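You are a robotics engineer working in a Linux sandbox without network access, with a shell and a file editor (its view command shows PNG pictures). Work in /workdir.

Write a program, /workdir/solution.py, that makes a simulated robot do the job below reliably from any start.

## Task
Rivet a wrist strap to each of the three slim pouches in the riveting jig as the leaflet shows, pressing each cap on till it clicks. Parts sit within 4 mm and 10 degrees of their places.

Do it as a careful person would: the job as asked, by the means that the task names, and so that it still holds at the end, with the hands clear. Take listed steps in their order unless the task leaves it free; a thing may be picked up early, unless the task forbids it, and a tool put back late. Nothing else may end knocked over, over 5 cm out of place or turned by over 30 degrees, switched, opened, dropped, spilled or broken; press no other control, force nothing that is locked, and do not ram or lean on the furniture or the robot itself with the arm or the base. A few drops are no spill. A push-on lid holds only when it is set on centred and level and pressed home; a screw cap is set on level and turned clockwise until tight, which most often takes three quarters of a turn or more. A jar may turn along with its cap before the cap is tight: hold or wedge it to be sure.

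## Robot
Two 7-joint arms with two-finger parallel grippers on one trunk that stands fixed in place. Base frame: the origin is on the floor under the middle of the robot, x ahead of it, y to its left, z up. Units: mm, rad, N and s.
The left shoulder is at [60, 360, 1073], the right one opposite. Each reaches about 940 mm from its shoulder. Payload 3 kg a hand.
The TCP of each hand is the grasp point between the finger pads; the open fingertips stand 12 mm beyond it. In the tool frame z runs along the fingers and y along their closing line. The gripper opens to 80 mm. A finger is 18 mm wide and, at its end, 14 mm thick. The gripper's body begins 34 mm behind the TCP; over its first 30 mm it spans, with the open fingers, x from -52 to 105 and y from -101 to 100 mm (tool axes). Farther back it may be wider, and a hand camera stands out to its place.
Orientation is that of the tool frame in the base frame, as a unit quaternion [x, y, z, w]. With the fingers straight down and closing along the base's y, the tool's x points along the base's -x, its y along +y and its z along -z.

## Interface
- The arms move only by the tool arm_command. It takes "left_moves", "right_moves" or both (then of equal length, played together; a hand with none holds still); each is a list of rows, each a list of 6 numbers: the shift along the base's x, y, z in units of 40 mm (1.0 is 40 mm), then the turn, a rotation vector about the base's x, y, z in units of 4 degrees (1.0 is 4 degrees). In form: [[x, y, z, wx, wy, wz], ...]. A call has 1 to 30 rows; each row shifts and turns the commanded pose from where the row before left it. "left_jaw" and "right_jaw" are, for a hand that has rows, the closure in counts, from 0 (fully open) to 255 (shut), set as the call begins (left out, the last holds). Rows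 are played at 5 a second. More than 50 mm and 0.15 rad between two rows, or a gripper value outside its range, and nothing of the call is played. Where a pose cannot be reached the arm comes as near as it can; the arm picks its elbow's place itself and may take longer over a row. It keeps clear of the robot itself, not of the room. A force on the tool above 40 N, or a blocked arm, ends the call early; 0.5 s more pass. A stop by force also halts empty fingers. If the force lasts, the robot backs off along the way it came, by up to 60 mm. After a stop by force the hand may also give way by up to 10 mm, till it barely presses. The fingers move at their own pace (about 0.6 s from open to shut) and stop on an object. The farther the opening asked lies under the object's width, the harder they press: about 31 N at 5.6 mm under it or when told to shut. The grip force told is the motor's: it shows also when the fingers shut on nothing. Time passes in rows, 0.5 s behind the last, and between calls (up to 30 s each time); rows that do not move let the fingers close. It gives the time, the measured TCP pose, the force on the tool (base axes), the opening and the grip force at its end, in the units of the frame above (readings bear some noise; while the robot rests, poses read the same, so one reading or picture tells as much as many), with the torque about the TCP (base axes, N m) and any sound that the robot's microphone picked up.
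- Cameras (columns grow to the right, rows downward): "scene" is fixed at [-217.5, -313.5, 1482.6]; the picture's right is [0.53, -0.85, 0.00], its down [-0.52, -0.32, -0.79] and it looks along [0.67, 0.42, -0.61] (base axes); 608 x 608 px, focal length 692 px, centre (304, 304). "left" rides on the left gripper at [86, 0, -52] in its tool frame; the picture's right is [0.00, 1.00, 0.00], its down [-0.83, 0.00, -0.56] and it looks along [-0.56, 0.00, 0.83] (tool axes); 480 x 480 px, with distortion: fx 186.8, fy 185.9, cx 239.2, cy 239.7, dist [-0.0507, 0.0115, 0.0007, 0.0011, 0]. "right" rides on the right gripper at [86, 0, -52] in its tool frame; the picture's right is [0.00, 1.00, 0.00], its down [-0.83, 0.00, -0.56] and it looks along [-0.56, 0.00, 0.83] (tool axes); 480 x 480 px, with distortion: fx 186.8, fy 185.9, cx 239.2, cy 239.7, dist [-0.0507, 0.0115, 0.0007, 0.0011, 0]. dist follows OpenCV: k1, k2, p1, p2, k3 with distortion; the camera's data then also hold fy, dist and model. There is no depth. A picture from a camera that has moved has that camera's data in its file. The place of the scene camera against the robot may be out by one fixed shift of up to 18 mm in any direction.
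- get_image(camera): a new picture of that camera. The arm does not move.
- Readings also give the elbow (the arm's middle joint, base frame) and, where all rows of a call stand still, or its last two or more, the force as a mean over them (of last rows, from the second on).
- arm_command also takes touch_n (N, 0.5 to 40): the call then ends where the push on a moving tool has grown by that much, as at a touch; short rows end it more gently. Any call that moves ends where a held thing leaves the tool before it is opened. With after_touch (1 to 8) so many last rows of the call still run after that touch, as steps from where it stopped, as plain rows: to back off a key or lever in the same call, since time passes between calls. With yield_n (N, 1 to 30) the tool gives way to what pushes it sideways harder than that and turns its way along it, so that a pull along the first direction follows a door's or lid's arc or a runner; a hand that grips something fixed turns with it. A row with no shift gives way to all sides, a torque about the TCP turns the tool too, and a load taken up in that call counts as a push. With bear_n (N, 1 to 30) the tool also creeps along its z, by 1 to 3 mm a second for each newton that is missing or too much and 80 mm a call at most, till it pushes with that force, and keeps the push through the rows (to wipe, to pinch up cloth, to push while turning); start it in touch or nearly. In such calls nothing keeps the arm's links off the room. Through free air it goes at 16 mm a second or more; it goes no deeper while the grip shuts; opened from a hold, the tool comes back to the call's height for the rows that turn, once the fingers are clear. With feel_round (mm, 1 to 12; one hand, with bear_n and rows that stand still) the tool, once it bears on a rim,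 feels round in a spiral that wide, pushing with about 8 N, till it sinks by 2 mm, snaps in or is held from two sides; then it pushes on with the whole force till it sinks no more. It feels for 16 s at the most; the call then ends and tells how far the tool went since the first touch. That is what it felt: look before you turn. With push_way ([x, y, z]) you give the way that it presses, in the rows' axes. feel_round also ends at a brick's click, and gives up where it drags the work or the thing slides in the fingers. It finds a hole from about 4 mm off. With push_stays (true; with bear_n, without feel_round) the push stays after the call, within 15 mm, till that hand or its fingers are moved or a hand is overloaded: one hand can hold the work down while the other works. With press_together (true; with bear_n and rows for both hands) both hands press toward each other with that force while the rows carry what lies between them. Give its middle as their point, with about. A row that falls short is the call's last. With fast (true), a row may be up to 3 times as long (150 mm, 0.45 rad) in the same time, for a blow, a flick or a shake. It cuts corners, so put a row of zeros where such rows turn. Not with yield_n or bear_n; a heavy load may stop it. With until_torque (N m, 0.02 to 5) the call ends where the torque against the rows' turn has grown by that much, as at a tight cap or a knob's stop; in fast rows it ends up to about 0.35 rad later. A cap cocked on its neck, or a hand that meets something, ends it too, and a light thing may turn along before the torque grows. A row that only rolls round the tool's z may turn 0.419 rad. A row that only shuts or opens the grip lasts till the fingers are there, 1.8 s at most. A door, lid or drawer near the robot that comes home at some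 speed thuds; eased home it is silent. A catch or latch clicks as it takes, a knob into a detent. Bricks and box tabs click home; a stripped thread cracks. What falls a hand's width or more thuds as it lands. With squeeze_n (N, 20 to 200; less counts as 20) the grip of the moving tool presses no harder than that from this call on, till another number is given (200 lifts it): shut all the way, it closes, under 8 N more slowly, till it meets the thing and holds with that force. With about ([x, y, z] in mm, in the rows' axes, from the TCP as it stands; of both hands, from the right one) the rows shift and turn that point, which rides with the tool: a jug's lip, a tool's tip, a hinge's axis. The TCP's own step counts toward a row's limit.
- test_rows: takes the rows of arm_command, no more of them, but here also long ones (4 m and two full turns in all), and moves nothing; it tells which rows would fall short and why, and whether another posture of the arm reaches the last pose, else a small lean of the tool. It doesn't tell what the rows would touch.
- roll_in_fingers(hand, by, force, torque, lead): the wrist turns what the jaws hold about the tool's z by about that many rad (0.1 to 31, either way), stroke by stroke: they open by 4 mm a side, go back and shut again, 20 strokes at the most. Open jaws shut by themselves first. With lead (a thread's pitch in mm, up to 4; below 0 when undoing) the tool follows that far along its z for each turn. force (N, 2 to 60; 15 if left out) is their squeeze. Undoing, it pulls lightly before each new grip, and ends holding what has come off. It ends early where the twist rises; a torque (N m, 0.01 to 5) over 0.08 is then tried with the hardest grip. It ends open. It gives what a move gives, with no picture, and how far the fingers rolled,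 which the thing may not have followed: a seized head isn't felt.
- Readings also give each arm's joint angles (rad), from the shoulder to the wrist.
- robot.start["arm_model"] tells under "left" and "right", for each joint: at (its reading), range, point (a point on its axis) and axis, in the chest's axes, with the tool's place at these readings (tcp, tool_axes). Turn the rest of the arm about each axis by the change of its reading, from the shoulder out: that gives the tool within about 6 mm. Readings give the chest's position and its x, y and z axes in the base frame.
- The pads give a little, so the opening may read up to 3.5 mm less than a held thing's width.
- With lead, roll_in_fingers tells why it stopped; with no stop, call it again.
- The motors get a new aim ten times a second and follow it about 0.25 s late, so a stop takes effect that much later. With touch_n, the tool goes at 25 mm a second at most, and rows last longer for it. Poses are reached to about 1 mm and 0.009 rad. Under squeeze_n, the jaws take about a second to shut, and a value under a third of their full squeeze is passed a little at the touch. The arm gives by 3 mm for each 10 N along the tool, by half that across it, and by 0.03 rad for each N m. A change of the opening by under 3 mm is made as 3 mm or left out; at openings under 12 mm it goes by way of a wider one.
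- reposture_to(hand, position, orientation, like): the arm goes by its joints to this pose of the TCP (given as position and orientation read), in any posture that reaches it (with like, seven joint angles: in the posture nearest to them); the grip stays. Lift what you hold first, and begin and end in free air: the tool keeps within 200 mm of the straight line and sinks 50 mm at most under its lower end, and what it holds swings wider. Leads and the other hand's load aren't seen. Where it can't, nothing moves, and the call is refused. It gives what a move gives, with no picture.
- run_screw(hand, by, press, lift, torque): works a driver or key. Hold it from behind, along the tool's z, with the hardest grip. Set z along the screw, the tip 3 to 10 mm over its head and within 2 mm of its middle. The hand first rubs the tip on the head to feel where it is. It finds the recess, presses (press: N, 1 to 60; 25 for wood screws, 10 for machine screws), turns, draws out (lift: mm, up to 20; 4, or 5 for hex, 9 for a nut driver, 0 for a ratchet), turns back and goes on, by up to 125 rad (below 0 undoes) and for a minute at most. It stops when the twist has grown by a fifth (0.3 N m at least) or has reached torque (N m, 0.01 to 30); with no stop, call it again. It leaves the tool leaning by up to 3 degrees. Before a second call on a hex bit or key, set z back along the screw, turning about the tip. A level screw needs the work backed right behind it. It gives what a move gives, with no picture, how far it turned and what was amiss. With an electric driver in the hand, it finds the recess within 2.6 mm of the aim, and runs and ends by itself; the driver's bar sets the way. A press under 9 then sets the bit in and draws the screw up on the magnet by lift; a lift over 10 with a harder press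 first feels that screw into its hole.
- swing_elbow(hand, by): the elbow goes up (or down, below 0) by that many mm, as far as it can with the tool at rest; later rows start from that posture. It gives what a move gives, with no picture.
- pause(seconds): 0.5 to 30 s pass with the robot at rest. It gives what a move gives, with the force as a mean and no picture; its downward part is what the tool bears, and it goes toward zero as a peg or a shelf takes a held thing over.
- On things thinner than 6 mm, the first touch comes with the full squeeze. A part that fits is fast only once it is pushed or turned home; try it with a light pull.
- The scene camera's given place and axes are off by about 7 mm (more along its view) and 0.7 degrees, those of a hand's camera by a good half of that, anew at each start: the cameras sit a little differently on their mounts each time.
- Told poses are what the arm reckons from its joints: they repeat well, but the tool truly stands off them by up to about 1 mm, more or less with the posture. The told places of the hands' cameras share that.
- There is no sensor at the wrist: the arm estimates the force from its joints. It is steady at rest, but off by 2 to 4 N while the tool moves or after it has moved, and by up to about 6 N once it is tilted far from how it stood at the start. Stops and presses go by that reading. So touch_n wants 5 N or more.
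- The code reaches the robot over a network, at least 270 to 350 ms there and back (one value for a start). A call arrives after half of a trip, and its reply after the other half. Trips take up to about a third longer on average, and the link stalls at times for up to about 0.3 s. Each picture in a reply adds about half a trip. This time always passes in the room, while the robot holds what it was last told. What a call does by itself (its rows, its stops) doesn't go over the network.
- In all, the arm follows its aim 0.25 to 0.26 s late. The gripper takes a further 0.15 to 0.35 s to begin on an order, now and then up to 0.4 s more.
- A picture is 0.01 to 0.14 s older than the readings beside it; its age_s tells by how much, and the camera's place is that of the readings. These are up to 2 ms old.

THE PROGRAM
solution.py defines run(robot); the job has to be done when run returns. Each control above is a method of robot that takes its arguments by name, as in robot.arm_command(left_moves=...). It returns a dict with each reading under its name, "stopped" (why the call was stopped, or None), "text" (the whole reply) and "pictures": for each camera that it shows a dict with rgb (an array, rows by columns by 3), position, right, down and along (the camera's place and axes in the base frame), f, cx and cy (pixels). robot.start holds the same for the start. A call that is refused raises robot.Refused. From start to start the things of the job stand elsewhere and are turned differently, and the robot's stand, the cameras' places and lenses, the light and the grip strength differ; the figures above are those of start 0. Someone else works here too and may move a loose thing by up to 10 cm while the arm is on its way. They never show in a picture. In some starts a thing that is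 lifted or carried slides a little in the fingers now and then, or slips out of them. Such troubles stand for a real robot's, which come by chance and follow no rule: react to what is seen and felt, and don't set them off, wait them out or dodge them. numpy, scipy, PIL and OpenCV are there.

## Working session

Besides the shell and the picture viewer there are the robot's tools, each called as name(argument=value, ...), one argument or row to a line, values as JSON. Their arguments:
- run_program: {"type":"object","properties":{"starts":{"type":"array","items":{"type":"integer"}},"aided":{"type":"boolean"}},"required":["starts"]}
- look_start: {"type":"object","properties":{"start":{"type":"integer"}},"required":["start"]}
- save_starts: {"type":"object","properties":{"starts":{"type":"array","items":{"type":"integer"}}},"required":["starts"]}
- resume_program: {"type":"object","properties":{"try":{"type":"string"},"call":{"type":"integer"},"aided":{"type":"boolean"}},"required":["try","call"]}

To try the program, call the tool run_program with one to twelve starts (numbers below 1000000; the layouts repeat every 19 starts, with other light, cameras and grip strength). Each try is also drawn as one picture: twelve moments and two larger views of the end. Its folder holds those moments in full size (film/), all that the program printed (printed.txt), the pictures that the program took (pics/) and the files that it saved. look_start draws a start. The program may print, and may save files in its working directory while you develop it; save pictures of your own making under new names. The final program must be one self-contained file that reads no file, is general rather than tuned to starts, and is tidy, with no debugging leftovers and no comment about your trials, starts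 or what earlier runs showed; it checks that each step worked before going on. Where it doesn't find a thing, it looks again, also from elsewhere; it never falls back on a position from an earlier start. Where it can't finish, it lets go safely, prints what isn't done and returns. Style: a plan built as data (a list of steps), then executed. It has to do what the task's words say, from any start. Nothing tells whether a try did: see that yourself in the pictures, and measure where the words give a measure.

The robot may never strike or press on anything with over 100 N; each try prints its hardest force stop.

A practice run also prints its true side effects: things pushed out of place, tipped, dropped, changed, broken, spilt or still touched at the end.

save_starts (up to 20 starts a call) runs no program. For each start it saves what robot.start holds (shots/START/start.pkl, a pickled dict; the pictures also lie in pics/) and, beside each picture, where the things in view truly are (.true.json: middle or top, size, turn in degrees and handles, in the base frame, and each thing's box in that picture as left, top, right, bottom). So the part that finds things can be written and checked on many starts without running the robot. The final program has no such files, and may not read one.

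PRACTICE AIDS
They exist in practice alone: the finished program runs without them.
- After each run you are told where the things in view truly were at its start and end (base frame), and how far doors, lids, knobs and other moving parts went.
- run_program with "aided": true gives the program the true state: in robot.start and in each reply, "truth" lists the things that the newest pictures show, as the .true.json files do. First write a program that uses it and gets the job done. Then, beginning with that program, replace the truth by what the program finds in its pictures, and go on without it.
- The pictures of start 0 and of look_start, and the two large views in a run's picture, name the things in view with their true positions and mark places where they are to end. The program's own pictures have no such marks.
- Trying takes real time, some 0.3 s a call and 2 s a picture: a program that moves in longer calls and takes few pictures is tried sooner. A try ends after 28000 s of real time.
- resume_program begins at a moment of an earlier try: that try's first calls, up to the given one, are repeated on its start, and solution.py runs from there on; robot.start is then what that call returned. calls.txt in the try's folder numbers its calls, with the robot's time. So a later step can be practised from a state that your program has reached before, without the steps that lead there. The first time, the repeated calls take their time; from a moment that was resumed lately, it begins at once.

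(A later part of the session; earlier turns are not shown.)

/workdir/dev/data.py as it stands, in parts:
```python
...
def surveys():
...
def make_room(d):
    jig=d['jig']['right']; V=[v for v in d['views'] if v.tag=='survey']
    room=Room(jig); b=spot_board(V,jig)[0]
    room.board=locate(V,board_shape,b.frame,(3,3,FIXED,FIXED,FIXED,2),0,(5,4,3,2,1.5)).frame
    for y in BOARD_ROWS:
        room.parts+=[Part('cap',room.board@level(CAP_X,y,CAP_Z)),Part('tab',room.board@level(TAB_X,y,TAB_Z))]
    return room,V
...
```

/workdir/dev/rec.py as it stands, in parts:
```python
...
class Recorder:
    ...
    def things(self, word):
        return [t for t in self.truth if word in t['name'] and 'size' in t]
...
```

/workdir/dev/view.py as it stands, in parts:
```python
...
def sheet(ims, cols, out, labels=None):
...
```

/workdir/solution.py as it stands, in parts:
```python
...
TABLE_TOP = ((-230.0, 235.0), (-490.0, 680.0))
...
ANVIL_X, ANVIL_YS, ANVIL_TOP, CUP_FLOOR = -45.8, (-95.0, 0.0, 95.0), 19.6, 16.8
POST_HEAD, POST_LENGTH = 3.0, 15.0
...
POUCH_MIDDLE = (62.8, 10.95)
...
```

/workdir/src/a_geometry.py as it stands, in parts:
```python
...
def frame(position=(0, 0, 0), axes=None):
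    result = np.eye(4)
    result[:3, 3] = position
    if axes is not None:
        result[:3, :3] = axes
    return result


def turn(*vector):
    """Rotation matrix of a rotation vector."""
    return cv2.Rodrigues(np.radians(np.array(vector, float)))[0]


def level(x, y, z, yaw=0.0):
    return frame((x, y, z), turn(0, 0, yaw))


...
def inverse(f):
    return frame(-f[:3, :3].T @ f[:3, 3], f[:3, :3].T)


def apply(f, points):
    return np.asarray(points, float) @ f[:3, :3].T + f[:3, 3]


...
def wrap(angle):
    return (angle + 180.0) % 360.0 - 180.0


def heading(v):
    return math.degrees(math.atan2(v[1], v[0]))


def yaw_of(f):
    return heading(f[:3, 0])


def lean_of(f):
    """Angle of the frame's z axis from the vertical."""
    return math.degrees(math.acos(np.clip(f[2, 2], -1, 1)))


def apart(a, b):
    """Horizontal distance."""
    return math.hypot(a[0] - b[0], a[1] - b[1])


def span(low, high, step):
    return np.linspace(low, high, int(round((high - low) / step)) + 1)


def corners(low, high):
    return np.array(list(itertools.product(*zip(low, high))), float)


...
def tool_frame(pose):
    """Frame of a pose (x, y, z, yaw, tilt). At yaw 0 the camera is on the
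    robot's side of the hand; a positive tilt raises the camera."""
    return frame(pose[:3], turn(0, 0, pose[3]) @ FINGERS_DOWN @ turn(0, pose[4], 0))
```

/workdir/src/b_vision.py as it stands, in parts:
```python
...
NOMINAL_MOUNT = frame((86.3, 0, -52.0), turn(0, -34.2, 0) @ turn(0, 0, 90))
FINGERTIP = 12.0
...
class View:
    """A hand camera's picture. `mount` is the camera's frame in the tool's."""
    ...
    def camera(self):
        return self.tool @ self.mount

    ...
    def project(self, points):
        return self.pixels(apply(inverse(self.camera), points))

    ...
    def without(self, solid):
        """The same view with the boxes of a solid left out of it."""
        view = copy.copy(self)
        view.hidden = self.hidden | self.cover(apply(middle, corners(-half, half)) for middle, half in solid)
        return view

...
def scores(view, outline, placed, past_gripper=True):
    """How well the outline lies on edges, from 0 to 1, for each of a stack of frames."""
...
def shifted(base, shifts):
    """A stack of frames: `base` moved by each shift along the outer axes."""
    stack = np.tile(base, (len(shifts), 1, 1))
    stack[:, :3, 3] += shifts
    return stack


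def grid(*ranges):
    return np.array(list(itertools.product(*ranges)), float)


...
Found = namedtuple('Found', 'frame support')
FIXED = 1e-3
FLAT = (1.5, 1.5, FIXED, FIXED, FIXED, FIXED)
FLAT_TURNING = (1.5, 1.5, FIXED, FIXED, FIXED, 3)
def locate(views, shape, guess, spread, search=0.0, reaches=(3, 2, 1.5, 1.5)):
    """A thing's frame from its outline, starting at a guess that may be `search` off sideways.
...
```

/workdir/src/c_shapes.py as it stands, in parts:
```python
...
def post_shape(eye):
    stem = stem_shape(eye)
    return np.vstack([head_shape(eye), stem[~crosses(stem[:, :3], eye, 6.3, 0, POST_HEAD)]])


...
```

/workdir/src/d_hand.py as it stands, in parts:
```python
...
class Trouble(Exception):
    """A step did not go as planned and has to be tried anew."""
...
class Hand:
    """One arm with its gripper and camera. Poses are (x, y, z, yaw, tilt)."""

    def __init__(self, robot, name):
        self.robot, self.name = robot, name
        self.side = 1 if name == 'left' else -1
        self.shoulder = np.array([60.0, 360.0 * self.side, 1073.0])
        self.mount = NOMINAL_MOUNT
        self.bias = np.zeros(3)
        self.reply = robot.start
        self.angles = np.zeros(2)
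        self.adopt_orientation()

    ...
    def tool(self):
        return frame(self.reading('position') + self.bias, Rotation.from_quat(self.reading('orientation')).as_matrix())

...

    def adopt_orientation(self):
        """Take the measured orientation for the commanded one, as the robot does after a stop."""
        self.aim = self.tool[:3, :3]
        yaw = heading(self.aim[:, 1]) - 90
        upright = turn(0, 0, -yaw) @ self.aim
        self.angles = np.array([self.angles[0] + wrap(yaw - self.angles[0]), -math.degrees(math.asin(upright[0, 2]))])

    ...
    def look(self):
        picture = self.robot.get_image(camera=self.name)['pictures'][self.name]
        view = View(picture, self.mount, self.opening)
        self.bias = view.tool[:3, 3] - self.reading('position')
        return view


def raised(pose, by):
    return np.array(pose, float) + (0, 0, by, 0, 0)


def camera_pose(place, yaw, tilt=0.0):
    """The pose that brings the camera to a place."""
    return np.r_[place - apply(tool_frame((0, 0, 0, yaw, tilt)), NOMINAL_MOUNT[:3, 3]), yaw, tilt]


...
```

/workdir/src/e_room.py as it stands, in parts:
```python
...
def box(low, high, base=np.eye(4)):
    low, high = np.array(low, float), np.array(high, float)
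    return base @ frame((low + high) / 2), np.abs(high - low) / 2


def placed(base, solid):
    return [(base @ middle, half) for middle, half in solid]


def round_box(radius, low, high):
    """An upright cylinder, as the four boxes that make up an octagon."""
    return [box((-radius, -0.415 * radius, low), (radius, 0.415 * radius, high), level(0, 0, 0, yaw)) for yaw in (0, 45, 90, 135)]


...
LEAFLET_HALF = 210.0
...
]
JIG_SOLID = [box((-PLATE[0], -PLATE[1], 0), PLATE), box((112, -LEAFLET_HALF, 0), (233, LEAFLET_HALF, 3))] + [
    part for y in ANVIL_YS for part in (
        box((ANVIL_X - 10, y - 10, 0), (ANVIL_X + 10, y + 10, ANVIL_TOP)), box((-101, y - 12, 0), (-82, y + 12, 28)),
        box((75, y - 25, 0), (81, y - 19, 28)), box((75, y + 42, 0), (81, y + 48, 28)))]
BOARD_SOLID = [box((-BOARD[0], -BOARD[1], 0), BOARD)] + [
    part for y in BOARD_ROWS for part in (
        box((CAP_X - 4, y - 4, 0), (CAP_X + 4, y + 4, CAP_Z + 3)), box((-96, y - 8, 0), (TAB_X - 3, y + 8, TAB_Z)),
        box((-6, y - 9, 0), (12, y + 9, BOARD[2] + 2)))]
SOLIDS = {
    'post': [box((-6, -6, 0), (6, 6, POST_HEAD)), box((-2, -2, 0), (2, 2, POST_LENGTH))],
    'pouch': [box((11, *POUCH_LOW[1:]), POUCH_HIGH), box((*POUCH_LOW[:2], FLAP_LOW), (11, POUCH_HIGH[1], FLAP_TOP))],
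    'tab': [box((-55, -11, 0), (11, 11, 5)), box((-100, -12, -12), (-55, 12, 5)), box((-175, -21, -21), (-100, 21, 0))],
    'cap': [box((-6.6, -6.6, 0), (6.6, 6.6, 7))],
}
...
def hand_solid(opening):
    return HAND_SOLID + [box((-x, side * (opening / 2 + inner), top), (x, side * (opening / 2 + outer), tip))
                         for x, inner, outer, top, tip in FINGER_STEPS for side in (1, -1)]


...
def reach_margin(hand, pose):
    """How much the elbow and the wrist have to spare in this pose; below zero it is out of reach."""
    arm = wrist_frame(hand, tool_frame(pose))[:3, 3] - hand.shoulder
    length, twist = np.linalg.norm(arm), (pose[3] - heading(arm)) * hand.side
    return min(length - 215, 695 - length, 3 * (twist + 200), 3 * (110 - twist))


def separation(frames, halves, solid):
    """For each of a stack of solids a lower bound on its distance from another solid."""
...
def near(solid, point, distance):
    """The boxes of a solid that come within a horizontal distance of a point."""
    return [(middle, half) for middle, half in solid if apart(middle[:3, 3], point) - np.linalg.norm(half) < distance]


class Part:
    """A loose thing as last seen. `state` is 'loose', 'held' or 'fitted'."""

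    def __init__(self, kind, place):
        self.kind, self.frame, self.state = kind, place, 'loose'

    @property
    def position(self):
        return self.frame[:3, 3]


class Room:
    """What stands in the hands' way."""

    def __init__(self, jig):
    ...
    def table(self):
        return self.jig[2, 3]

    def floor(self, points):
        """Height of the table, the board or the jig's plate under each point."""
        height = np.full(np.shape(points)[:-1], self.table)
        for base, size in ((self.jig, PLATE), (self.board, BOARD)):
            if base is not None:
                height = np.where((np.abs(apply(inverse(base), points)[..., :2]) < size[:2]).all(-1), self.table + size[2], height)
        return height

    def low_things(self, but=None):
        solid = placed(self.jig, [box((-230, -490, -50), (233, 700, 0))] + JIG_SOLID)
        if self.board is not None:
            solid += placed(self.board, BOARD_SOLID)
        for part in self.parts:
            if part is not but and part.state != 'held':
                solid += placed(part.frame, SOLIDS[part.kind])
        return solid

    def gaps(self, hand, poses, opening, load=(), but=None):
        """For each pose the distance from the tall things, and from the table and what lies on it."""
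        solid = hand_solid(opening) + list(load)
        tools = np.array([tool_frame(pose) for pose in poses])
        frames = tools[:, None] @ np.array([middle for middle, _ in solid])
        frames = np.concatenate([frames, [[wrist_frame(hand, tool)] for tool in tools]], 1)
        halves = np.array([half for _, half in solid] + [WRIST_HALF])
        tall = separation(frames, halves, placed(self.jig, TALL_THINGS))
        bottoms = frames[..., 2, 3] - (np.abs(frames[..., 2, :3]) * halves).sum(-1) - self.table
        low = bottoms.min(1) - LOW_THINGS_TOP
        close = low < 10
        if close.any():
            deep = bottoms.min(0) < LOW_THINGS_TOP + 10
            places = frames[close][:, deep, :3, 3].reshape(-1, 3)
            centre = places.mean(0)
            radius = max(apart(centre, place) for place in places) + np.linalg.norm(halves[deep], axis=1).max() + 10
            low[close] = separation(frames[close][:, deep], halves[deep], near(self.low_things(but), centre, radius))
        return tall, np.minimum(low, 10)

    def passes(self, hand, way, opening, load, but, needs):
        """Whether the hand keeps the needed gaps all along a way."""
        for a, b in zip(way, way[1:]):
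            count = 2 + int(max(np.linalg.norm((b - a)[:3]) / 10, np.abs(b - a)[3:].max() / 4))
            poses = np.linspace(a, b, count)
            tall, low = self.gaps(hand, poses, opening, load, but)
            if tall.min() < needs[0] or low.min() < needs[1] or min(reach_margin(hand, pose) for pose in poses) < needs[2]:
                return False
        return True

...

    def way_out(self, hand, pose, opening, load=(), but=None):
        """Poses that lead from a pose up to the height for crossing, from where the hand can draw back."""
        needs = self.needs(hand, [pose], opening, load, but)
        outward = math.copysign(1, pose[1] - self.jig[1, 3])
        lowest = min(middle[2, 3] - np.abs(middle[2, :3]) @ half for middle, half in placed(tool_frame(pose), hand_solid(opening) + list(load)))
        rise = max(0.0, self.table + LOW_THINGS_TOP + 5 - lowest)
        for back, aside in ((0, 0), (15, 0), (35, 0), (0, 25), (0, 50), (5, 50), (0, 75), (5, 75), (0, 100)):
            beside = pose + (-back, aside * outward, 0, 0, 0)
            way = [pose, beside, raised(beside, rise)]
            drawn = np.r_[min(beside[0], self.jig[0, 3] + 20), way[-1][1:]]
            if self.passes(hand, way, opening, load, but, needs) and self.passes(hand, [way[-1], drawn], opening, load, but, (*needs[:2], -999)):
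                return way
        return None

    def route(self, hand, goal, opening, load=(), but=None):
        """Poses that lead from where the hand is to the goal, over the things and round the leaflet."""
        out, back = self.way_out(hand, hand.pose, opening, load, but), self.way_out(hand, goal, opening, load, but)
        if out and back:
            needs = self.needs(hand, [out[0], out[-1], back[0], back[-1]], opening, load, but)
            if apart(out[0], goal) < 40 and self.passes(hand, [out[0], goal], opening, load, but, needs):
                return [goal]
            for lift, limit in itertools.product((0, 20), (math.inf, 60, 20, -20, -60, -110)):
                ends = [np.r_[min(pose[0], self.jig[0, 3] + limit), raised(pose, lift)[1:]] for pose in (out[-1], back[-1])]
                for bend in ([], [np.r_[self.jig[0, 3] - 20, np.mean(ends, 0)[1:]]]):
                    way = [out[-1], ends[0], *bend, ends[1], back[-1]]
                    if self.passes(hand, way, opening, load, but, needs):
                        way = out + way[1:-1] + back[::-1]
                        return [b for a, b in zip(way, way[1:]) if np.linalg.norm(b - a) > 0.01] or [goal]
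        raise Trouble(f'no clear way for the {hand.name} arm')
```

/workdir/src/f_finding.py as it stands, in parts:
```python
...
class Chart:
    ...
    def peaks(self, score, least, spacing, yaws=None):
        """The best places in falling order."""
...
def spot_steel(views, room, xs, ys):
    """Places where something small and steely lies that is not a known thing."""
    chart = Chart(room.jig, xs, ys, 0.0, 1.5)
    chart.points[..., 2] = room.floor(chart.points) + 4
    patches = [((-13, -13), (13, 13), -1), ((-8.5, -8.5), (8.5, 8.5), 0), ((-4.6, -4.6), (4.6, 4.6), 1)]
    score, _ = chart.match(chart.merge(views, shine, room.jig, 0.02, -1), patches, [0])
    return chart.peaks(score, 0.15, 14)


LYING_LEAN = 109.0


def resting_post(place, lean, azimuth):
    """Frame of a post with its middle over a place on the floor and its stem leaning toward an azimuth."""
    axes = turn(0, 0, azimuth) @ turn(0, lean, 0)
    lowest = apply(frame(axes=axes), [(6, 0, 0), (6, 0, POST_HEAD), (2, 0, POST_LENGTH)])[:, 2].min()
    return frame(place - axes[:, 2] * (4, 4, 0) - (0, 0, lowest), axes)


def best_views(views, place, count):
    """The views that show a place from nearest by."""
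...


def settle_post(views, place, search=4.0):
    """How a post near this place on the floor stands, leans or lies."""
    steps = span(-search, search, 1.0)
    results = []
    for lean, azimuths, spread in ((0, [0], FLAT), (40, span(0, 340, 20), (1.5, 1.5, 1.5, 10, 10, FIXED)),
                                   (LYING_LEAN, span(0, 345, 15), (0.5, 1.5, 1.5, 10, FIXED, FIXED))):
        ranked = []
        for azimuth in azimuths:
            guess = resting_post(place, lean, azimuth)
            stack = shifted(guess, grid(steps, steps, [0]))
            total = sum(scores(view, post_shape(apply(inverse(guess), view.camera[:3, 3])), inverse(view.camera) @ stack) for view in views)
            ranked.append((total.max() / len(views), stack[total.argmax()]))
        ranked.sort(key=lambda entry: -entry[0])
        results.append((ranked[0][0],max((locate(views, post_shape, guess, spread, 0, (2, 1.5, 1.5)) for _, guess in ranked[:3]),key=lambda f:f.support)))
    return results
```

```bash
cd /workdir && python - <<'E'
p='src/d_hand.py'; s=open(p).read()
s=s.replace("""        self.bias = np.zeros(3)
        self.reply = robot.start
""","""        self.offset, self.bias = np.zeros(3), np.zeros(3)
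        self.part, self.held = None, None
        self.reply = robot.start
""")
s=s.replace('''    """One arm with its gripper and camera. Poses are (x, y, z, yaw, tilt)."""''','''    """One arm with its gripper and camera. Poses are (x, y, z, yaw, tilt). `offset` makes the two
    arms agree on places; `held` is the frame, in the tool's, of the `part` in the fingers."""''')
s=s.replace("""    def adopt_orientation(self):""","""    @property
    def load(self):
        return placed(self.held, SOLIDS[self.part.kind]) if self.part else []

    def adopt_orientation(self):""")
s=s.replace("""        view = View(picture, self.mount, self.opening)
""","""        view = View(picture, self.mount, self.opening)
        view.tool[:3, 3] += self.offset
""")
s=s.replace('''def camera_pose(place, yaw, tilt=0.0):
    """The pose that brings the camera to a place."""
    return np.r_[place - apply(tool_frame((0, 0, 0, yaw, tilt)), NOMINAL_MOUNT[:3, 3]), yaw, tilt]
''','''def pose_at(place, point, yaw, tilt=0.0):
    """The pose that brings a point of the tool's frame to a place."""
    return np.r_[place - apply(tool_frame((0, 0, 0, yaw, tilt)), point), yaw, tilt]


def camera_pose(place, yaw, tilt=0.0):
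    return pose_at(place, NOMINAL_MOUNT[:3, 3], yaw, tilt)
''')
open(p,'w').write(s)

p='src/e_room.py'; s=open(p).read()
a=s.index("    def low_things"); b=s.index("    def gaps")
s=s[:a]+'''    def things(self, but=None):
        """What lies on the table."""
        solid = placed(self.jig, JIG_SOLID) + (placed(self.board, BOARD_SOLID) if self.board is not None else [])
        return solid + [piece for part in self.parts if part is not but and part.state != 'held' for piece in part.solid]

    def fixtures(self):
        """What rises from the table, the jig's plate and the board."""
        return [(middle, half) for middle, half in self.things() if half[:2].min() < 80]

'''+s[b:]
s=s.replace("near(self.low_things(but), centre, radius))","placed(self.jig, TABLE) + near(self.things(but), centre, radius))")
s=s.replace("JIG_SOLID = [","TABLE = [box((TABLE_TOP[0][0], TABLE_TOP[1][0], -50), (TABLE_TOP[0][1], TABLE_TOP[1][1], 0))]\nJIG_SOLID = [")
s=s.replace("box((112, -LEAFLET_HALF, 0), (233, LEAFLET_HALF, 3))","box((112, -LEAFLET_HALF, 0), (233, LEAFLET_HALF, 4))")
s=s.replace("""    def position(self):
        return self.frame[:3, 3]
""","""    def position(self):
        return self.frame[:3, 3]

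    @property
    def solid(self):
        return placed(self.frame, SOLIDS[self.kind])
""")
s=s.replace("""def round_box(""","""def bottom(solid):
    return min(middle[2, 3] - np.abs(middle[2, :3]) @ half for middle, half in solid)


def round_box(""")
a=s.index("    def way_out"); b=s.index("    def route")
s=s[:a]+'''    def way_out(self, hand, pose, opening, load=(), but=None):
        """Poses that lead from a pose up to the height for crossing, from where the hand can draw back."""
        needs = self.needs(hand, [pose], opening, load, but)
        outward = math.copysign(1, pose[1] - self.jig[1, 3])
        rise = max(0.0, self.table + LOW_THINGS_TOP + 5 - bottom(placed(tool_frame(pose), hand_solid(opening) + list(load))))
        for (back, aside), first in itertools.product(((0, 0), (15, 0), (35, 0), (0, 25), (0, 50), (5, 75), (0, 100)), (rise, min(rise, 14))):
            beside = pose + (-back, aside * outward, 0, 0, 0)
            way = [pose, raised(pose, first), raised(beside, first), raised(beside, rise)]
            drawn = np.r_[min(beside[0], self.jig[0, 3] + 20), way[-1][1:]]
            if self.passes(hand, [way[-1], drawn], opening, load, but, (*needs[:2], -999)) and self.passes(hand, way, opening, load, but, needs):
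                return distinct(way)
        return None

    def allows(self, hand, pose, opening, load=(), but=None, tall=20, low=2.5):
        """Whether the hand can get to a pose with these gaps; the one below it may be 2 mm less."""
        if reach_margin(hand, pose) < 15:
            return False
        gaps = self.gaps(hand, [pose, raised(pose, 2)], opening, load, but)
        return gaps[0].min() >= tall and gaps[1][1] >= low and self.way_out(hand, pose, opening, load, but) is not None

'''+s[b:]
s=s.replace("""                        way = out + way[1:-1] + back[::-1]
                        return [b for a, b in zip(way, way[1:]) if np.linalg.norm(b - a) > 0.01] or [goal]""","""                        return distinct(out + way[1:-1] + back[::-1])[1:] or [goal]""")
s=s.replace("""class Part:""","""def distinct(way):
    return way[:1] + [b for a, b in zip(way, way[1:]) if np.linalg.norm(b - a) > 0.01]


class Part:""")
s=s.replace("for a, b in zip(way, way[1:]):\n            count","for a, b in zip(way, way[1:]):\n            count")
open(p,'w').write(s)

p='src/f_finding.py'; s=open(p).read()
a=s.index("def settle_post")
s=s[:a]+'''def settle_post(views, guess, search=4.0):
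    """How a post near this place on the floor stands, leans or lies."""
    steps = span(-search, search, 1.0)
    results = []
    for lean, azimuths, spread in POST_POSTURES:
        ranked = []
        for azimuth in azimuths:
            posed = resting_post(guess[:3, 3], lean, azimuth)
            stack = shifted(posed, grid(steps, steps, [0]))
            total = sum(scores(view, post_shape(apply(inverse(posed), view.camera[:3, 3])), inverse(view.camera) @ stack) for view in views)
            ranked.append((total.max() / len(views), stack[total.argmax()]))
        for score, posed in sorted(ranked, key=lambda entry: -entry[0])[:3]:
            found = locate(views, post_shape, posed, spread, 0, (2, 1.5, 1.5))
            if not lean or lean_of(found.frame) > 25:
                results.append((score + found.support + (0 if lean else 0.1), found))
    return max(results, key=lambda entry: entry[0])[1]


def settle_pouch(views, guess):
    """Which way round a pouch lies whose middle is near this frame."""
    ends = [guess @ level(0, 0, 0, yaw) @ level(-POUCH_MIDDLE[0], -POUCH_MIDDLE[1], 0) for yaw in (0, 180)]
    fits = [locate(views, pouch_shape, end, (3, 3, FIXED, FIXED, FIXED, 4), 6, (4, 3, 2, 1.5, 1.5)).frame for end in ends]
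    return max((locate(views, flap_shape, end, (0.5, 0.5, FIXED, FIXED, FIXED, 0.5), 0, (1.5,)) for end in fits), key=lambda found: found.support)
'''
s=s.replace("LYING_LEAN = 109.0\n","""POST_POSTURES = ((0, [0], FLAT),
                 (40, span(0, 340, 20), (1.5, 1.5, 1.5, 10, 10, FIXED)),
                 (109, span(0, 345, 15), (0.5, 1.5, 1.5, 10, FIXED, FIXED)))
""")
s=s.replace("""    chart.points[..., 2] = room.floor(chart.points) + 4
""","""    chart.points[..., 2] = room.floor(chart.points) + 4
    views = [view.without(room.fixtures()) for view in views]
""")
s=s.replace("    return chart.peaks(score, 0.15, 14)","    return [Found(found.frame @ level(0, 0, -4), found.support) for found in chart.peaks(score, 0.3, 14)]")
open(p,'w').write(s)
E
cat > src/g_grips.py <<'E'


# ---------------------------------------------------------------- grips

Grip = namedtuple('Grip', 'pose opening width grade')
Grip.__doc__ = """A way to take a part, with the jaws' opening before and their width on it. `grade`
tells how often the part has then to be set down and taken anew before it can go into the jig."""

YAWS = sorted(span(-120, 120, 10), key=abs)
TILTS = (-30.0, 48.0)
STEM_WIDTH, HEAD_WIDTH, CAP_WIDTH, TAB_WIDTH, POUCH_WIDTH = 3.4, 11.0, 11.7, 20.8, 51.0


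def post_grips(place):
    """By the stem. A lying post is taken by its head, with the hand leaning so that it can stand it up."""
    lean, azimuth = lean_of(place), heading(place[:3, 2])
    stem, head = apply(place, [(0, 0, POST_HEAD + 1), (0, 0, 2)])
    if lean < 10:
        for yaw in YAWS:
            yield Grip(pose_at(stem, (5, 0, FINGERTIP), yaw), 20, STEM_WIDTH, 0)
        for aside, tilt, yaw in itertools.product((0, 15, -15, 30, -30), (-10, -20), YAWS):
            yield Grip(pose_at(stem, (0, aside, FINGERTIP + 1), yaw, tilt), 20 + 2 * abs(aside), STEM_WIDTH, 1)
        return
    if lean < 70:
        yield Grip(pose_at(stem, (-4, 0, FINGERTIP + 1), azimuth, min(lean, 40)), 22, STEM_WIDTH, 1)
        yield Grip(pose_at(stem, (4, 0, FINGERTIP + 2), azimuth + 180, -min(lean, 25)), 22, STEM_WIDTH, 1)
    else:
        yield Grip(pose_at(head, (-5, 0, 8.7), azimuth, 45), 24, HEAD_WIDTH, 1)
        yield Grip(pose_at(head, (3, 0, 9.3), azimuth + 180, -28), 24, HEAD_WIDTH, 1)
    under = np.r_[head[:2], bottom(placed(place, SOLIDS['post']))]
    for along, side in itertools.product((2, 5), (1, -1)):
        yield Grip(pose_at(under, (along * side, 0, FINGERTIP + 1.5), azimuth + 90 * (1 - side)), 24, HEAD_WIDTH, 2)


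def pouch_grips(place):
    """Across the body; for the jig, from the flap's end, where the camera sees the hole."""
    for tilt, along, half_turn in itertools.product((0, -15, -25), (55, 75, 95, 35, 115), (0, 180)):
        pose = pose_at(apply(place, (along, POUCH_MIDDLE[1], 15 - tilt / 10)), (0, 0, 0), yaw_of(place) + half_turn, tilt)
        yield Grip(pose, 68, POUCH_WIDTH, int((tilt, along, half_turn) != (0, 55, 0)))


def tab_grips(place):
    for half_turn in (0, 180):
        yield Grip(pose_at(apply(place, (-1, 0, 0)), (0, 0, FINGERTIP + 0.3), yaw_of(place) + half_turn), 32, TAB_WIDTH, half_turn // 180)


def cap_grips(place):
    for tilt, yaw in itertools.product((0, -15), YAWS):
        yield Grip(pose_at(place[:3, 3], (0, 0, FINGERTIP + 2.5), yaw, tilt), 26, CAP_WIDTH, int(tilt != 0))


Kind = namedtuple('Kind', 'shape grips spread closed')
KINDS = {
    'post': Kind(post_shape, post_grips, FLAT, 0),
    'pouch': Kind(pouch_shape, pouch_grips, FLAT_TURNING, POUCH_WIDTH - 1),
    'tab': Kind(tab_shape, tab_grips, FLAT_TURNING, 0),
    'cap': Kind(cap_shape, cap_grips, FLAT, 0),
}


def wound(hand, pose):
    """The pose with its yaw counted the way that the wrist can turn."""
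    middle = heading(pose[:2] - hand.shoulder[:2]) - 45 * hand.side
    return np.r_[pose[:3], middle + wrap(pose[3] - middle), pose[4]]


def choose_grip(room, part, hands, able, worst=2, spent=()):
    """The best hand and grip for a part, or None. Only the `able` hands reach its place in the jig."""
    options = [(hand, grip._replace(pose=wound(hand, grip.pose), grade=max(grip.grade, hand not in able)))
               for grip in KINDS[part.kind].grips(part.frame) for hand in hands]
    for grade, tall in itertools.product(range(worst + 1), (20, 12, 7)):
        for hand, grip in options:
            if grip.grade == grade and not any(hand is h and np.abs(grip.pose - pose).max() < 8 for h, pose in spent) \
                    and room.allows(hand, grip.pose, grip.opening, (), part, tall):
                return hand, grip
    return None


def level_tilt(held):
    """The tilt that comes nearest to making a held part upright."""
    return float(np.clip(math.degrees(math.atan2(held[0, 2], -held[2, 2])), *TILTS))


def choose_rest(room, part, hand, held, grip, hands, able):
    """A pose that sets a part, held like this, down where it can be taken in a better grip, and
    the part's frame there."""
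    tilt = level_tilt(held) if grip.grade < 2 else grip.pose[4]
    spots = apply(room.jig, grid(span(-170, 70, 20), span(-430, 610, 20), [0]))
    spots = spots[room.floor(spots) == room.table]
    others, solid = room.things(but=part), SOLIDS[part.kind]
    halves, margin = np.array([half for _, half in solid]), np.array(TABLE_TOP) + (25, -25)
    for spot in sorted(spots, key=lambda spot: apart(spot, grip.pose)):
        for yaw in sorted(span(-180, 165, 15), key=lambda yaw: abs(wrap(yaw - grip.pose[3])) + abs(yaw)):
            pose = wound(hand, np.r_[spot, yaw, tilt])
            pose[2] += room.table - bottom(placed(tool_frame(pose), hand_solid(grip.opening) + placed(held, solid)))
            rest = tool_frame(pose) @ held
            if grip.grade < 2:
                rest = level(*rest[:2, 3], room.table, yaw_of(rest))
            pieces = placed(rest, solid)
            points = np.vstack([apply(inverse(room.jig) @ middle, corners(-half, half))[:, :2] for middle, half in pieces])
            if (points < margin[:, 0]).any() or (points > margin[:, 1]).any():
                continue
            if separation(np.array([[middle for middle, _ in pieces]]), halves, others)[0] < 25:
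                continue
            if room.allows(hand, raised(pose, 8), grip.opening, placed(held, solid), part, low=8):
                before, part.frame = part.frame, rest
                better = choose_grip(room, part, hands, able, max(grip.grade - 1, 0))
                part.frame = before
                if better:
                    return pose, rest
    raise Trouble(f'no free spot for the {part.kind}')
E
cd dev && cat > t19.py <<'E'
from data import *
import time
S=surveys()
class FH:
    def __init__(s,name):
        s.name=name; s.side=1 if name=='left' else -1; s.shoulder=np.array([60.,360*s.side,1073]); s.pose=np.array([330,560*s.side,1000,0,0.])
L,R=FH('left'),FH('right')
done=set()
for s,d in sorted(S.items(),key=lambda k:k[0]%19):
    if s%19 in done: continue
    done.add(s%19)
    room,V=make_room(d); J=np.r_[room.jig[:3,3],0,0]
    for t in d['seen']:
        c=np.array(t['centre'],float)
        if 'post' in t['name']:
            c[2]=room.table+(9 if c[2]>752 else 0)
            b=apply(inverse(room.board),c); az=yaw_of(room.board)+(0 if b[0]>100 else 90)
            room.parts.append(Part('post',resting_post(c,t['tilt'],az)))
        if 'pouch' in t['name']:
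            room.parts.append(Part('pouch',level(c[0],c[1],room.table,wrap(t['yaw']+180))@level(-POUCH_MIDDLE[0],-POUCH_MIDDLE[1],0)))
    able=[[h.name[0] for h in (L,R) if reach_margin(h,np.r_[apply(room.jig,(ANVIL_X+55,y,60)),0,0])>15] for y in ANVIL_YS]
    print(s%19,able)
    for p in room.parts:
        t0=time.time(); hands=[L,R] if p.position[1]>J[1] else [R,L]
        for k in range(3):
            g=choose_grip(room,p,hands,hands)
            if g is None: print('   NONE',p.kind,p.position-J[:3]); break
            h,g=g; tall,low=room.gaps(h,[g.pose],g.opening,(),p)
            way=room.route(h,g.pose,g.opening,(),p)
            if g.grade or abs(g.pose[3])>100 or (p.kind in('post','cap') and g.pose[3]) or tall[0]<20 or k: print('  ',p.kind,(p.position-J[:3]).round(),int(lean_of(p.frame)),h.name[0],(g.pose-J).round(),g.opening,'grade',g.grade,'gaps',tall.round(),low.round(1),'way',len(room.way_out(h,g.pose,g.opening,(),p)),len(way),round(time.time()-t0,1))
            if not g.grade: break
            pose,rest=choose_rest(room,p,h,inverse(tool_frame(g.pose))@p.frame,g,hands,hands)
            print('        rest',(pose-J).round(),round(time.time()-t0,1)); p.frame=rest
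        if p.kind in('post','pouch'): p.state='held'
E
python t19.py
```

```text
0 [['l', 'r'], ['l', 'r'], ['l']]
   pouch [-49. 527.   0.] 0 l [ -70.  475.   15. -123.    0.] 68 grade 0 gaps [200.] [3.] way 2 2 0.0
1 [['l', 'r'], ['l', 'r'], ['l']]
   post [ 184. -364.    0.] 0 r [ 174. -393.   16.  -10.  -20.] 80 grade 1 gaps [20.] [1.9] way 2 2 0.3
        rest [  29. -410.   16.  105.  -20.] 0.4
   post [  -1. -414.    0.] 0 r [   4. -414.   16.    0.    0.] 20 grade 0 gaps [100.] [4.] way 2 2 0.5
2 [['l', 'r'], ['l', 'r'], ['l', 'r']]
   cap [  15. -321.   19.] 0 r [  15. -321.   34.    0.    0.] 26 grade 0 gaps [89.] [8.1] way 2 2 0.0
   post [ -23. -230.    7.] 109 r [ -24. -225.   16.  105.   45.] 24 grade 1 gaps [52.] [1.] way 2 2 0.0
        rest [ -30. -210.   15.  150.  -30.] 0.1
   post [ -37. -206.    0.] 0 r [ -32. -206.   16.    0.    0.] 20 grade 0 gaps [106.] [4.] way 2 2 0.1
   NONE pouch [ 67.14 254.18   0.  ]
   pouch [-33. 282.   0.] 0 l [ -89.  277.   15. -186.    0.] 68 grade 0 gaps [111.] [3.] way 2 2 0.0
   post [-140. -277.    9.] 0 r [-138. -282.   25.  -70.    0.] 20 grade 0 gaps [166.] [4.] way 2 3 0.1
3 [['l', 'r'], ['l', 'r'], ['l', 'r']]
   cap [  86. -356.   19.] 0 r [  86. -356.   33.    0.    0.] 26 grade 0 gaps [42.] [9.] way 2 2 0.0
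   post [ 157. -358.    0.] 0 r [ 162. -358.   16.    0.    0.] 20 grade 0 gaps [17.] [4.] way 2 2 0.1
   NONE post [-189.63 -310.68    0.  ]
4 [['l', 'r'], ['l', 'r'], ['l', 'r']]
   post [ -84. -430.    0.] 0 r [ -79. -430.   16.    0.    0.] 20 grade 0 gaps [176.] [4.] way 2 2 0.0
   post [  74. -244.    7.] 109 r [  78. -244.   14.    5.    0.] 24 grade 2 gaps [12.] [1.5] way 2 2 0.0
        rest [ -50. -190.   14.    0.    0.] 0.5
   post [ -54. -190.    7.] 109 r [ -51. -190.   16.  180.  -28.] 24 grade 1 gaps [35.] [0.9] way 2 2 0.5
        rest [ -90. -190.   15.    0.   48.] 0.7
   post [ -98. -190.    0.] 0 r [ -93. -190.   16.    0.    0.] 20 grade 0 gaps [163.] [4.] way 2 3 0.7
5 [['l', 'r'], ['l', 'r'], ['l', 'r']]
   NONE post [  52.49 -223.12    6.77]
   pouch [121. 412.   0.] 0 l [ 95. 462.  15. 106.   0.] 68 grade 0 gaps [35.] [3.] way 2 2 0.0
6 [['l', 'r'], ['l', 'r'], ['l']]
   NONE post [ 193.32 -241.18    0.  ]
   pouch [-20. 434.   0.] 0 l [-74. 449.  15. -27.   0.] 68 grade 1 gaps [199.] [3.] way 2 2 0.0
        rest [-68. 450.  15. -45.   0.] 0.1
   pouch [-21. 419.   0.] 0 l [-68. 450.  15. 135.   0.] 68 grade 0 gaps [196.] [3.] way 2 2 0.1
7 [['l', 'r'], ['l', 'r'], ['l', 'r']]
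   cap [  92. -338.   19.] 0 r [  92. -338.   33.   -0.    0.] 26 grade 0 gaps [25.] [8.9] way 2 2 0.0
   cap [  90. -388.   19.] 0 r [  90. -388.   33.   -0.    0.] 26 grade 0 gaps [65.] [8.9] way 2 2 0.0
   post [  76. -207.    0.] 0 r [  79. -203.   16.   50.    0.] 20 grade 0 gaps [7.] [4.] way 2 2 0.1
8 [['l', 'r'], ['l', 'r'], ['l', 'r']]
   pouch [ 79. 386.   0.] 0 l [  39.  347.   15. -147.    0.] 68 grade 0 gaps [60.] [3.] way 2 2 0.0
   post [ 119. -295.    0.] 0 r [ 123. -292.   16.   30.    0.] 20 grade 0 gaps [26.] [4.] way 2 2 0.1
9 [['l', 'r'], ['l', 'r'], ['l']]
   post [-169.    9.    0.] 0 l [-164.    9.   16.   -0.    0.] 20 grade 0 gaps [230.] [4.] way 2 2 0.0
   NONE post [ 193.77 -254.15    0.  ]
10 [['l', 'r'], ['l', 'r'], ['l']]
   cap [ 121. -310.   19.] 0 r [ 121. -310.   33.   20.    0.] 26 grade 0 gaps [27.] [5.1] way 2 2 0.0
   cap [ 100. -408.   19.] 0 r [ 100. -408.   33.    0.    0.] 26 grade 0 gaps [55.] [8.2] way 2 2 0.0
   post [-150. -392.    0.] 0 r [-149. -397.   16.  -80.    0.] 20 grade 0 gaps [191.] [1.] way 2 2 0.1
   pouch [-14. 231.   0.] 0 l [ -70.  224.   15. -184.    0.] 68 grade 0 gaps [88.] [3.] way 2 2 0.0
   post [ 145. -327.    9.] 0 r [ 150. -327.   25.   -0.    0.] 20 grade 0 gaps [13.] [4.] way 2 2 0.1
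   pouch [125. 447.   0.] 0 l [ 115.  392.   15. -111.    0.] 68 grade 0 gaps [15.] [3.] way 2 2 0.0
11 [['l', 'r'], ['l', 'r'], ['l', 'r']]
   cap [ -27. -361.   19.] 0 r [ -27. -361.   33.    0.    0.] 26 grade 0 gaps [128.] [8.6] way 2 2 0.0
   post [   9. -265.    7.] 109 r [  13. -265.   16.  186.  -28.] 24 grade 1 gaps [21.] [0.9] way 2 2 0.0
        rest [  49. -270.   15.  -75.   48.] 0.2
   post [  47. -263.    0.] 0 r [  52. -263.   16.    0.    0.] 20 grade 0 gaps [35.] [4.] way 2 2 0.2
   pouch [ 63. 312.   0.] 0 l [116. 328.  15.   6.   0.] 68 grade 0 gaps [17.] [3.] way 2 2 0.0
   post [  65. -193.    0.] 0 r [  69. -190.   16.   40.    0.] 20 grade 0 gaps [13.] [4.] way 2 2 0.1
   pouch [ 90. 518.   0.] 0 l [  65.  467.   15. -128.    0.] 68 grade 0 gaps [76.] [3.] way 2 2 0.0
12 [['l', 'r'], ['l', 'r'], ['l']]
13 [['l', 'r'], ['l', 'r'], ['l', 'r']]
   cap [  86. -305.   19.] 0 r [  86. -305.   33.    0.    0.] 26 grade 0 gaps [28.] [9.] way 2 2 0.0
   post [-130. -405.    0.] 0 r [-125. -405.   16.    0.    0.] 20 grade 0 gaps [192.] [1.] way 2 2 0.0
   pouch [175. 469.   0.] 0 l [119. 467.  15. -10.   0.] 68 grade 1 gaps [62.] [3.] way 2 2 0.0
        rest [ 72. 470.  15.  15.   0.] 0.1
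   pouch [122. 495.   0.] 0 l [  72.  470.   15. -165.    0.] 68 grade 0 gaps [52.] [3.] way 2 2 0.1
14 [['l', 'r'], ['l', 'r'], ['l', 'r']]
   post [ 180. -298.    0.] 0 r [ 176. -328.   16.    0.  -20.] 80 grade 1 gaps [14.] [1.9] way 2 2 0.6
        rest [  70. -230.   16.   45.  -20.] 0.6
   post [  52. -206.    0.] 0 r [  57. -206.   16.    0.    0.] 20 grade 0 gaps [24.] [4.] way 2 2 0.6
   pouch [160. 328.   0.] 0 l [ 105.  321.   15. -184.    0.] 68 grade 0 gaps [12.] [3.] way 2 2 0.0
   post [ 145. -340.    0.] 0 r [ 150. -340.   16.   -0.    0.] 20 grade 0 gaps [26.] [4.] way 2 2 0.1
   pouch [-25. 527.   0.] 0 l [-74. 499.  15.  18.   0.] 68 grade 1 gaps [234.] [3.] way 2 2 0.0
        rest [-69. 490.  15.  30.   0.] 0.1
   pouch [-27. 527.   0.] 0 l [ -69.  490.   15. -150.    0.] 68 grade 0 gaps [200.] [3.] way 2 2 0.1
15 [['l', 'r'], ['l', 'r'], ['l', 'r']]
   post [ -52. -178.    4.] 40 l [ -51. -173.   21. -103.  -25.] 22 grade 1 gaps [66.] [3.4] way 2 3 0.1
        rest [-131. -129.   16.   -0.   15.] 0.3
   post [-138. -129.    0.] 0 r [-133. -129.   16.    0.    0.] 20 grade 0 gaps [199.] [4.] way 2 3 0.3
   pouch [-54. 259.   0.] 0 l [-107.  238.   15. -170.    0.] 68 grade 0 gaps [122.] [3.] way 2 2 0.0
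   post [  90. -317.    0.] 0 r [  95. -316.   16.   10.    0.] 20 grade 0 gaps [31.] [4.] way 2 2 0.1
   pouch [168. 300.   0.] 0 l [ 93. 302.  15. -10.   0.] 68 grade 1 gaps [32.] [3.] way 2 2 0.0
        rest [ 71. 310.  15.  -0.   0.] 0.1
   pouch [146. 321.   0.] 0 l [  91.  310.   15. -180.    0.] 68 grade 0 gaps [18.] [3.] way 2 2 0.1
   post [ 139. -288.    0.] 0 r [ 142. -291.   16.  -40.    0.] 20 grade 0 gaps [8.] [4.] way 4 4 0.2
16 [['l', 'r'], ['l', 'r'], ['l']]
   post [  87. -244.    0.] 0 l [  87. -249.   16.  -90.    0.] 20 grade 0 gaps [18.] [4.] way 2 3 0.2
   post [ 159. -383.    0.] 0 r [ 164. -383.   16.  -10.    0.] 20 grade 0 gaps [7.] [4.] way 2 2 0.1
   pouch [121. 493.   0.] 0 l [  72.  465.   15. -161.    0.] 68 grade 0 gaps [52.] [3.] way 2 2 0.0
17 [['l', 'r'], ['l', 'r'], ['l']]
   cap [  87. -355.   19.] 0 r [  87. -355.   33.    0.    0.] 26 grade 0 gaps [42.] [9.] way 2 2 0.0
   NONE post [  49.25 -209.34    6.77]
   pouch [ 22. 214.   0.] 0 l [-34. 217.  15. -14.   0.] 68 grade 1 gaps [106.] [3.] way 2 2 0.0
        rest [-30. 210.  15.  -0.   0.] 0.0
   pouch [ 25. 221.   0.] 0 l [ -30.  210.   15. -180.    0.] 68 grade 0 gaps [50.] [3.] way 2 2 0.1
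18 [['l', 'r'], ['l'], ['l']]
   post [ 166. -292.    0.] 0 r [ 164. -322.   17.    0.  -10.] 80 grade 1 gaps [8.] [3.4] way 2 2 0.9
        rest [  69. -410.   17.  -45.  -10.] 1.0
   post [  92. -391.    0.] 0 r [  97. -391.   16.    0.    0.] 20 grade 0 gaps [58.] [4.] way 2 2 1.0
   pouch [ 36. 565.   0.] 0 l [  27.  509.   15. -111.    0.] 68 grade 0 gaps [104.] [3.] way 2 2 0.0
```

```bash
cd /workdir/dev && cat > t20.py <<'E'
from data import *
S=surveys()
class FH:
    def __init__(s,name):
        s.name=name; s.side=1 if name=='left' else -1; s.shoulder=np.array([60.,360*s.side,1073]); s.pose=np.array([330,560*s.side,1000,0,0.])
L,R=FH('left'),FH('right')
for s,xy in ((6,(194,-242)),(9,(194,-254)),(18,(166,-292)),(16,(159,-383))):
    room,V=make_room(S[s]); J=np.r_[room.jig[:3,3],0,0]
    stem=apply(room.jig,(*xy,4)); out=[]
    for h in (R,L):
      for aside in (0,15,25,30,33,-15,-25,-30,-33):
        for along in (-5,0,5):
            P=[wound(h,pose_at(stem,(along,aside,13),yaw,tilt)) for yaw in range(-180,180,5) for tilt in range(-30,46,5)]
            P=[p for p in P if reach_margin(h,p)>15]
            if not P: continue
            tall,low=room.gaps(h,P,min(80,20+2*abs(aside)))
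            tall=np.where(low>1,tall,-99); k=tall.argmax(); out.append((round(tall[k],1),h.name,aside,along,(P[k]-J).round().tolist(),round(reach_margin(h,P[k]))))
    print(s); [print('  ',o) for o in sorted(out)[::-1][:5]]
    print('  centre',max(o for o in out if o[2]==0))
room,V=make_room(S[2]); J=np.r_[room.jig[:3,3],0,0]
pl=room.jig@level(124,283,0,17)@level(-POUCH_MIDDLE[0],-POUCH_MIDDLE[1],0); out=[]
for along in range(15,135,10):
    for aside in (-9,0,9):
      for ob in (0,):
        P=[wound(L,pose_at(apply(pl,(along,POUCH_MIDDLE[1]+aside,15+abs(t)/10)),(0,0,0),17+ht+ob,t)) for ht in (0,180) for t in range(-30,46,5)]
        tall,low=room.gaps(L,P,80 if aside else 68); tall=np.where((low>1)&(np.array([reach_margin(L,p) for p in P])>15),tall,-99); k=tall.argmax(); out.append((round(tall[k],1),along,aside,(P[k]-J).round().tolist()))
[print('  ',o) for o in sorted(out)[::-1][:10]]
d=S[22]; t=[t for t in d['seen'] if 'post' in t['name'] and t['centre'][0]<300][0]
V=best_views(d['views'],np.array(t['centre'],float),3)
ims=[]
room,_=make_room(d)
for v in V:
    u,w=v.project(np.array(t['centre'])).astype(int)
    import view as VV
    marks=[tuple(p) for q in room.parts if q.kind=='tab' for m,h in q.solid[1:] for p in v.project(apply(m,corners(-h,h)))]
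    ims.append(VV.grid(v.rgb,(u-120,w-90,u+120,w+150),2.2,1.3,0,marks))
sheet(ims,3,'a.png')
E
python t20.py
```

```text
6
   (np.float64(3.8), 'right', 33, -5, [176.0, -272.0, 17.0, -20.0, -5.0], 105)
   (np.float64(3.8), 'right', 30, -5, [177.0, -269.0, 17.0, -20.0, -5.0], 103)
   (np.float64(1.0), 'right', 25, -5, [178.0, -264.0, 17.0, -20.0, -5.0], 99)
   (np.float64(0.3), 'right', 33, 0, [180.0, -274.0, 17.0, -20.0, -5.0], 101)
   (np.float64(-0.1), 'right', 33, 5, [184.0, -275.0, 18.0, -20.0, -10.0], 109)
  centre (np.float64(-12.9), 'right', 0, 5, [195.0, -243.0, 18.0, 5.0, -10.0], 93)
9
   (np.float64(5.0), 'right', 33, -5, [175.0, -284.0, 17.0, -20.0, -5.0], 32)
   (np.float64(4.0), 'right', 30, -5, [176.0, -281.0, 17.0, -20.0, -5.0], 30)
   (np.float64(3.6), 'right', 33, 0, [179.0, -285.0, 17.0, -20.0, -10.0], 41)
   (np.float64(3.6), 'right', 30, 0, [180.0, -283.0, 17.0, -20.0, -10.0], 39)
   (np.float64(2.3), 'right', 25, -5, [178.0, -277.0, 17.0, -20.0, -5.0], 27)
  centre (np.float64(-4.1), 'right', 0, -5, [186.0, -255.0, 17.0, -5.0, -5.0], 15)
18
   (np.float64(25.4), 'right', 15, -5, [153.0, -283.0, 17.0, 215.0, 40.0], 35)
   (np.float64(21.4), 'left', 33, -5, [136.0, -276.0, 17.0, -130.0, 45.0], 31)
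   (np.float64(20.9), 'left', 30, -5, [139.0, -277.0, 17.0, -130.0, 45.0], 28)
   (np.float64(19.5), 'left', 25, -5, [144.0, -278.0, 17.0, -135.0, 40.0], 37)
   (np.float64(18.7), 'right', 25, -5, [146.0, -276.0, 17.0, 220.0, 40.0], 21)
  centre (np.float64(16.9), 'right', 0, -5, [161.0, -295.0, 17.0, 210.0, 40.0], 48)
16
   (np.float64(50.0), 'right', 30, 0, [143.0, -410.0, 16.0, -20.0, -25.0], 205)
   (np.float64(49.4), 'right', 30, 5, [146.0, -411.0, 18.0, -20.0, -30.0], 204)
   (np.float64(49.2), 'right', 25, 5, [147.0, -406.0, 18.0, -20.0, -30.0], 202)
   (np.float64(49.1), 'right', 25, 0, [144.0, -405.0, 16.0, -20.0, -25.0], 204)
   (np.float64(47.9), 'right', 33, 5, [145.0, -414.0, 18.0, -20.0, -30.0], 205)
  centre (np.float64(47.4), 'right', 0, 0, [153.0, -382.0, 16.0, -15.0, -25.0], 215)
   (np.float64(22.7), 15, 9, [76.0, 278.0, 19.0, -163.0, 40.0])
   (np.float64(19.7), 15, 0, [79.0, 269.0, 19.0, -163.0, 40.0])
   (np.float64(18.6), 25, 9, [86.0, 280.0, 19.0, -163.0, 40.0])
   (np.float64(15.6), 25, 0, [88.0, 272.0, 19.0, -163.0, 40.0])
   (np.float64(13.4), 35, 9, [95.0, 283.0, 19.0, -163.0, 40.0])
   (np.float64(11.3), 35, 0, [98.0, 275.0, 19.0, -163.0, 40.0])
   (np.float64(5.8), 15, -9, [81.0, 260.0, 19.0, -163.0, 40.0])
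   (np.float64(4.8), 45, 9, [105.0, 286.0, 19.0, -163.0, 40.0])
   (np.float64(3.7), 25, -9, [91.0, 263.0, 19.0, -163.0, 40.0])
   (np.float64(2.4), 45, 0, [107.0, 278.0, 19.0, -163.0, 40.0])
```

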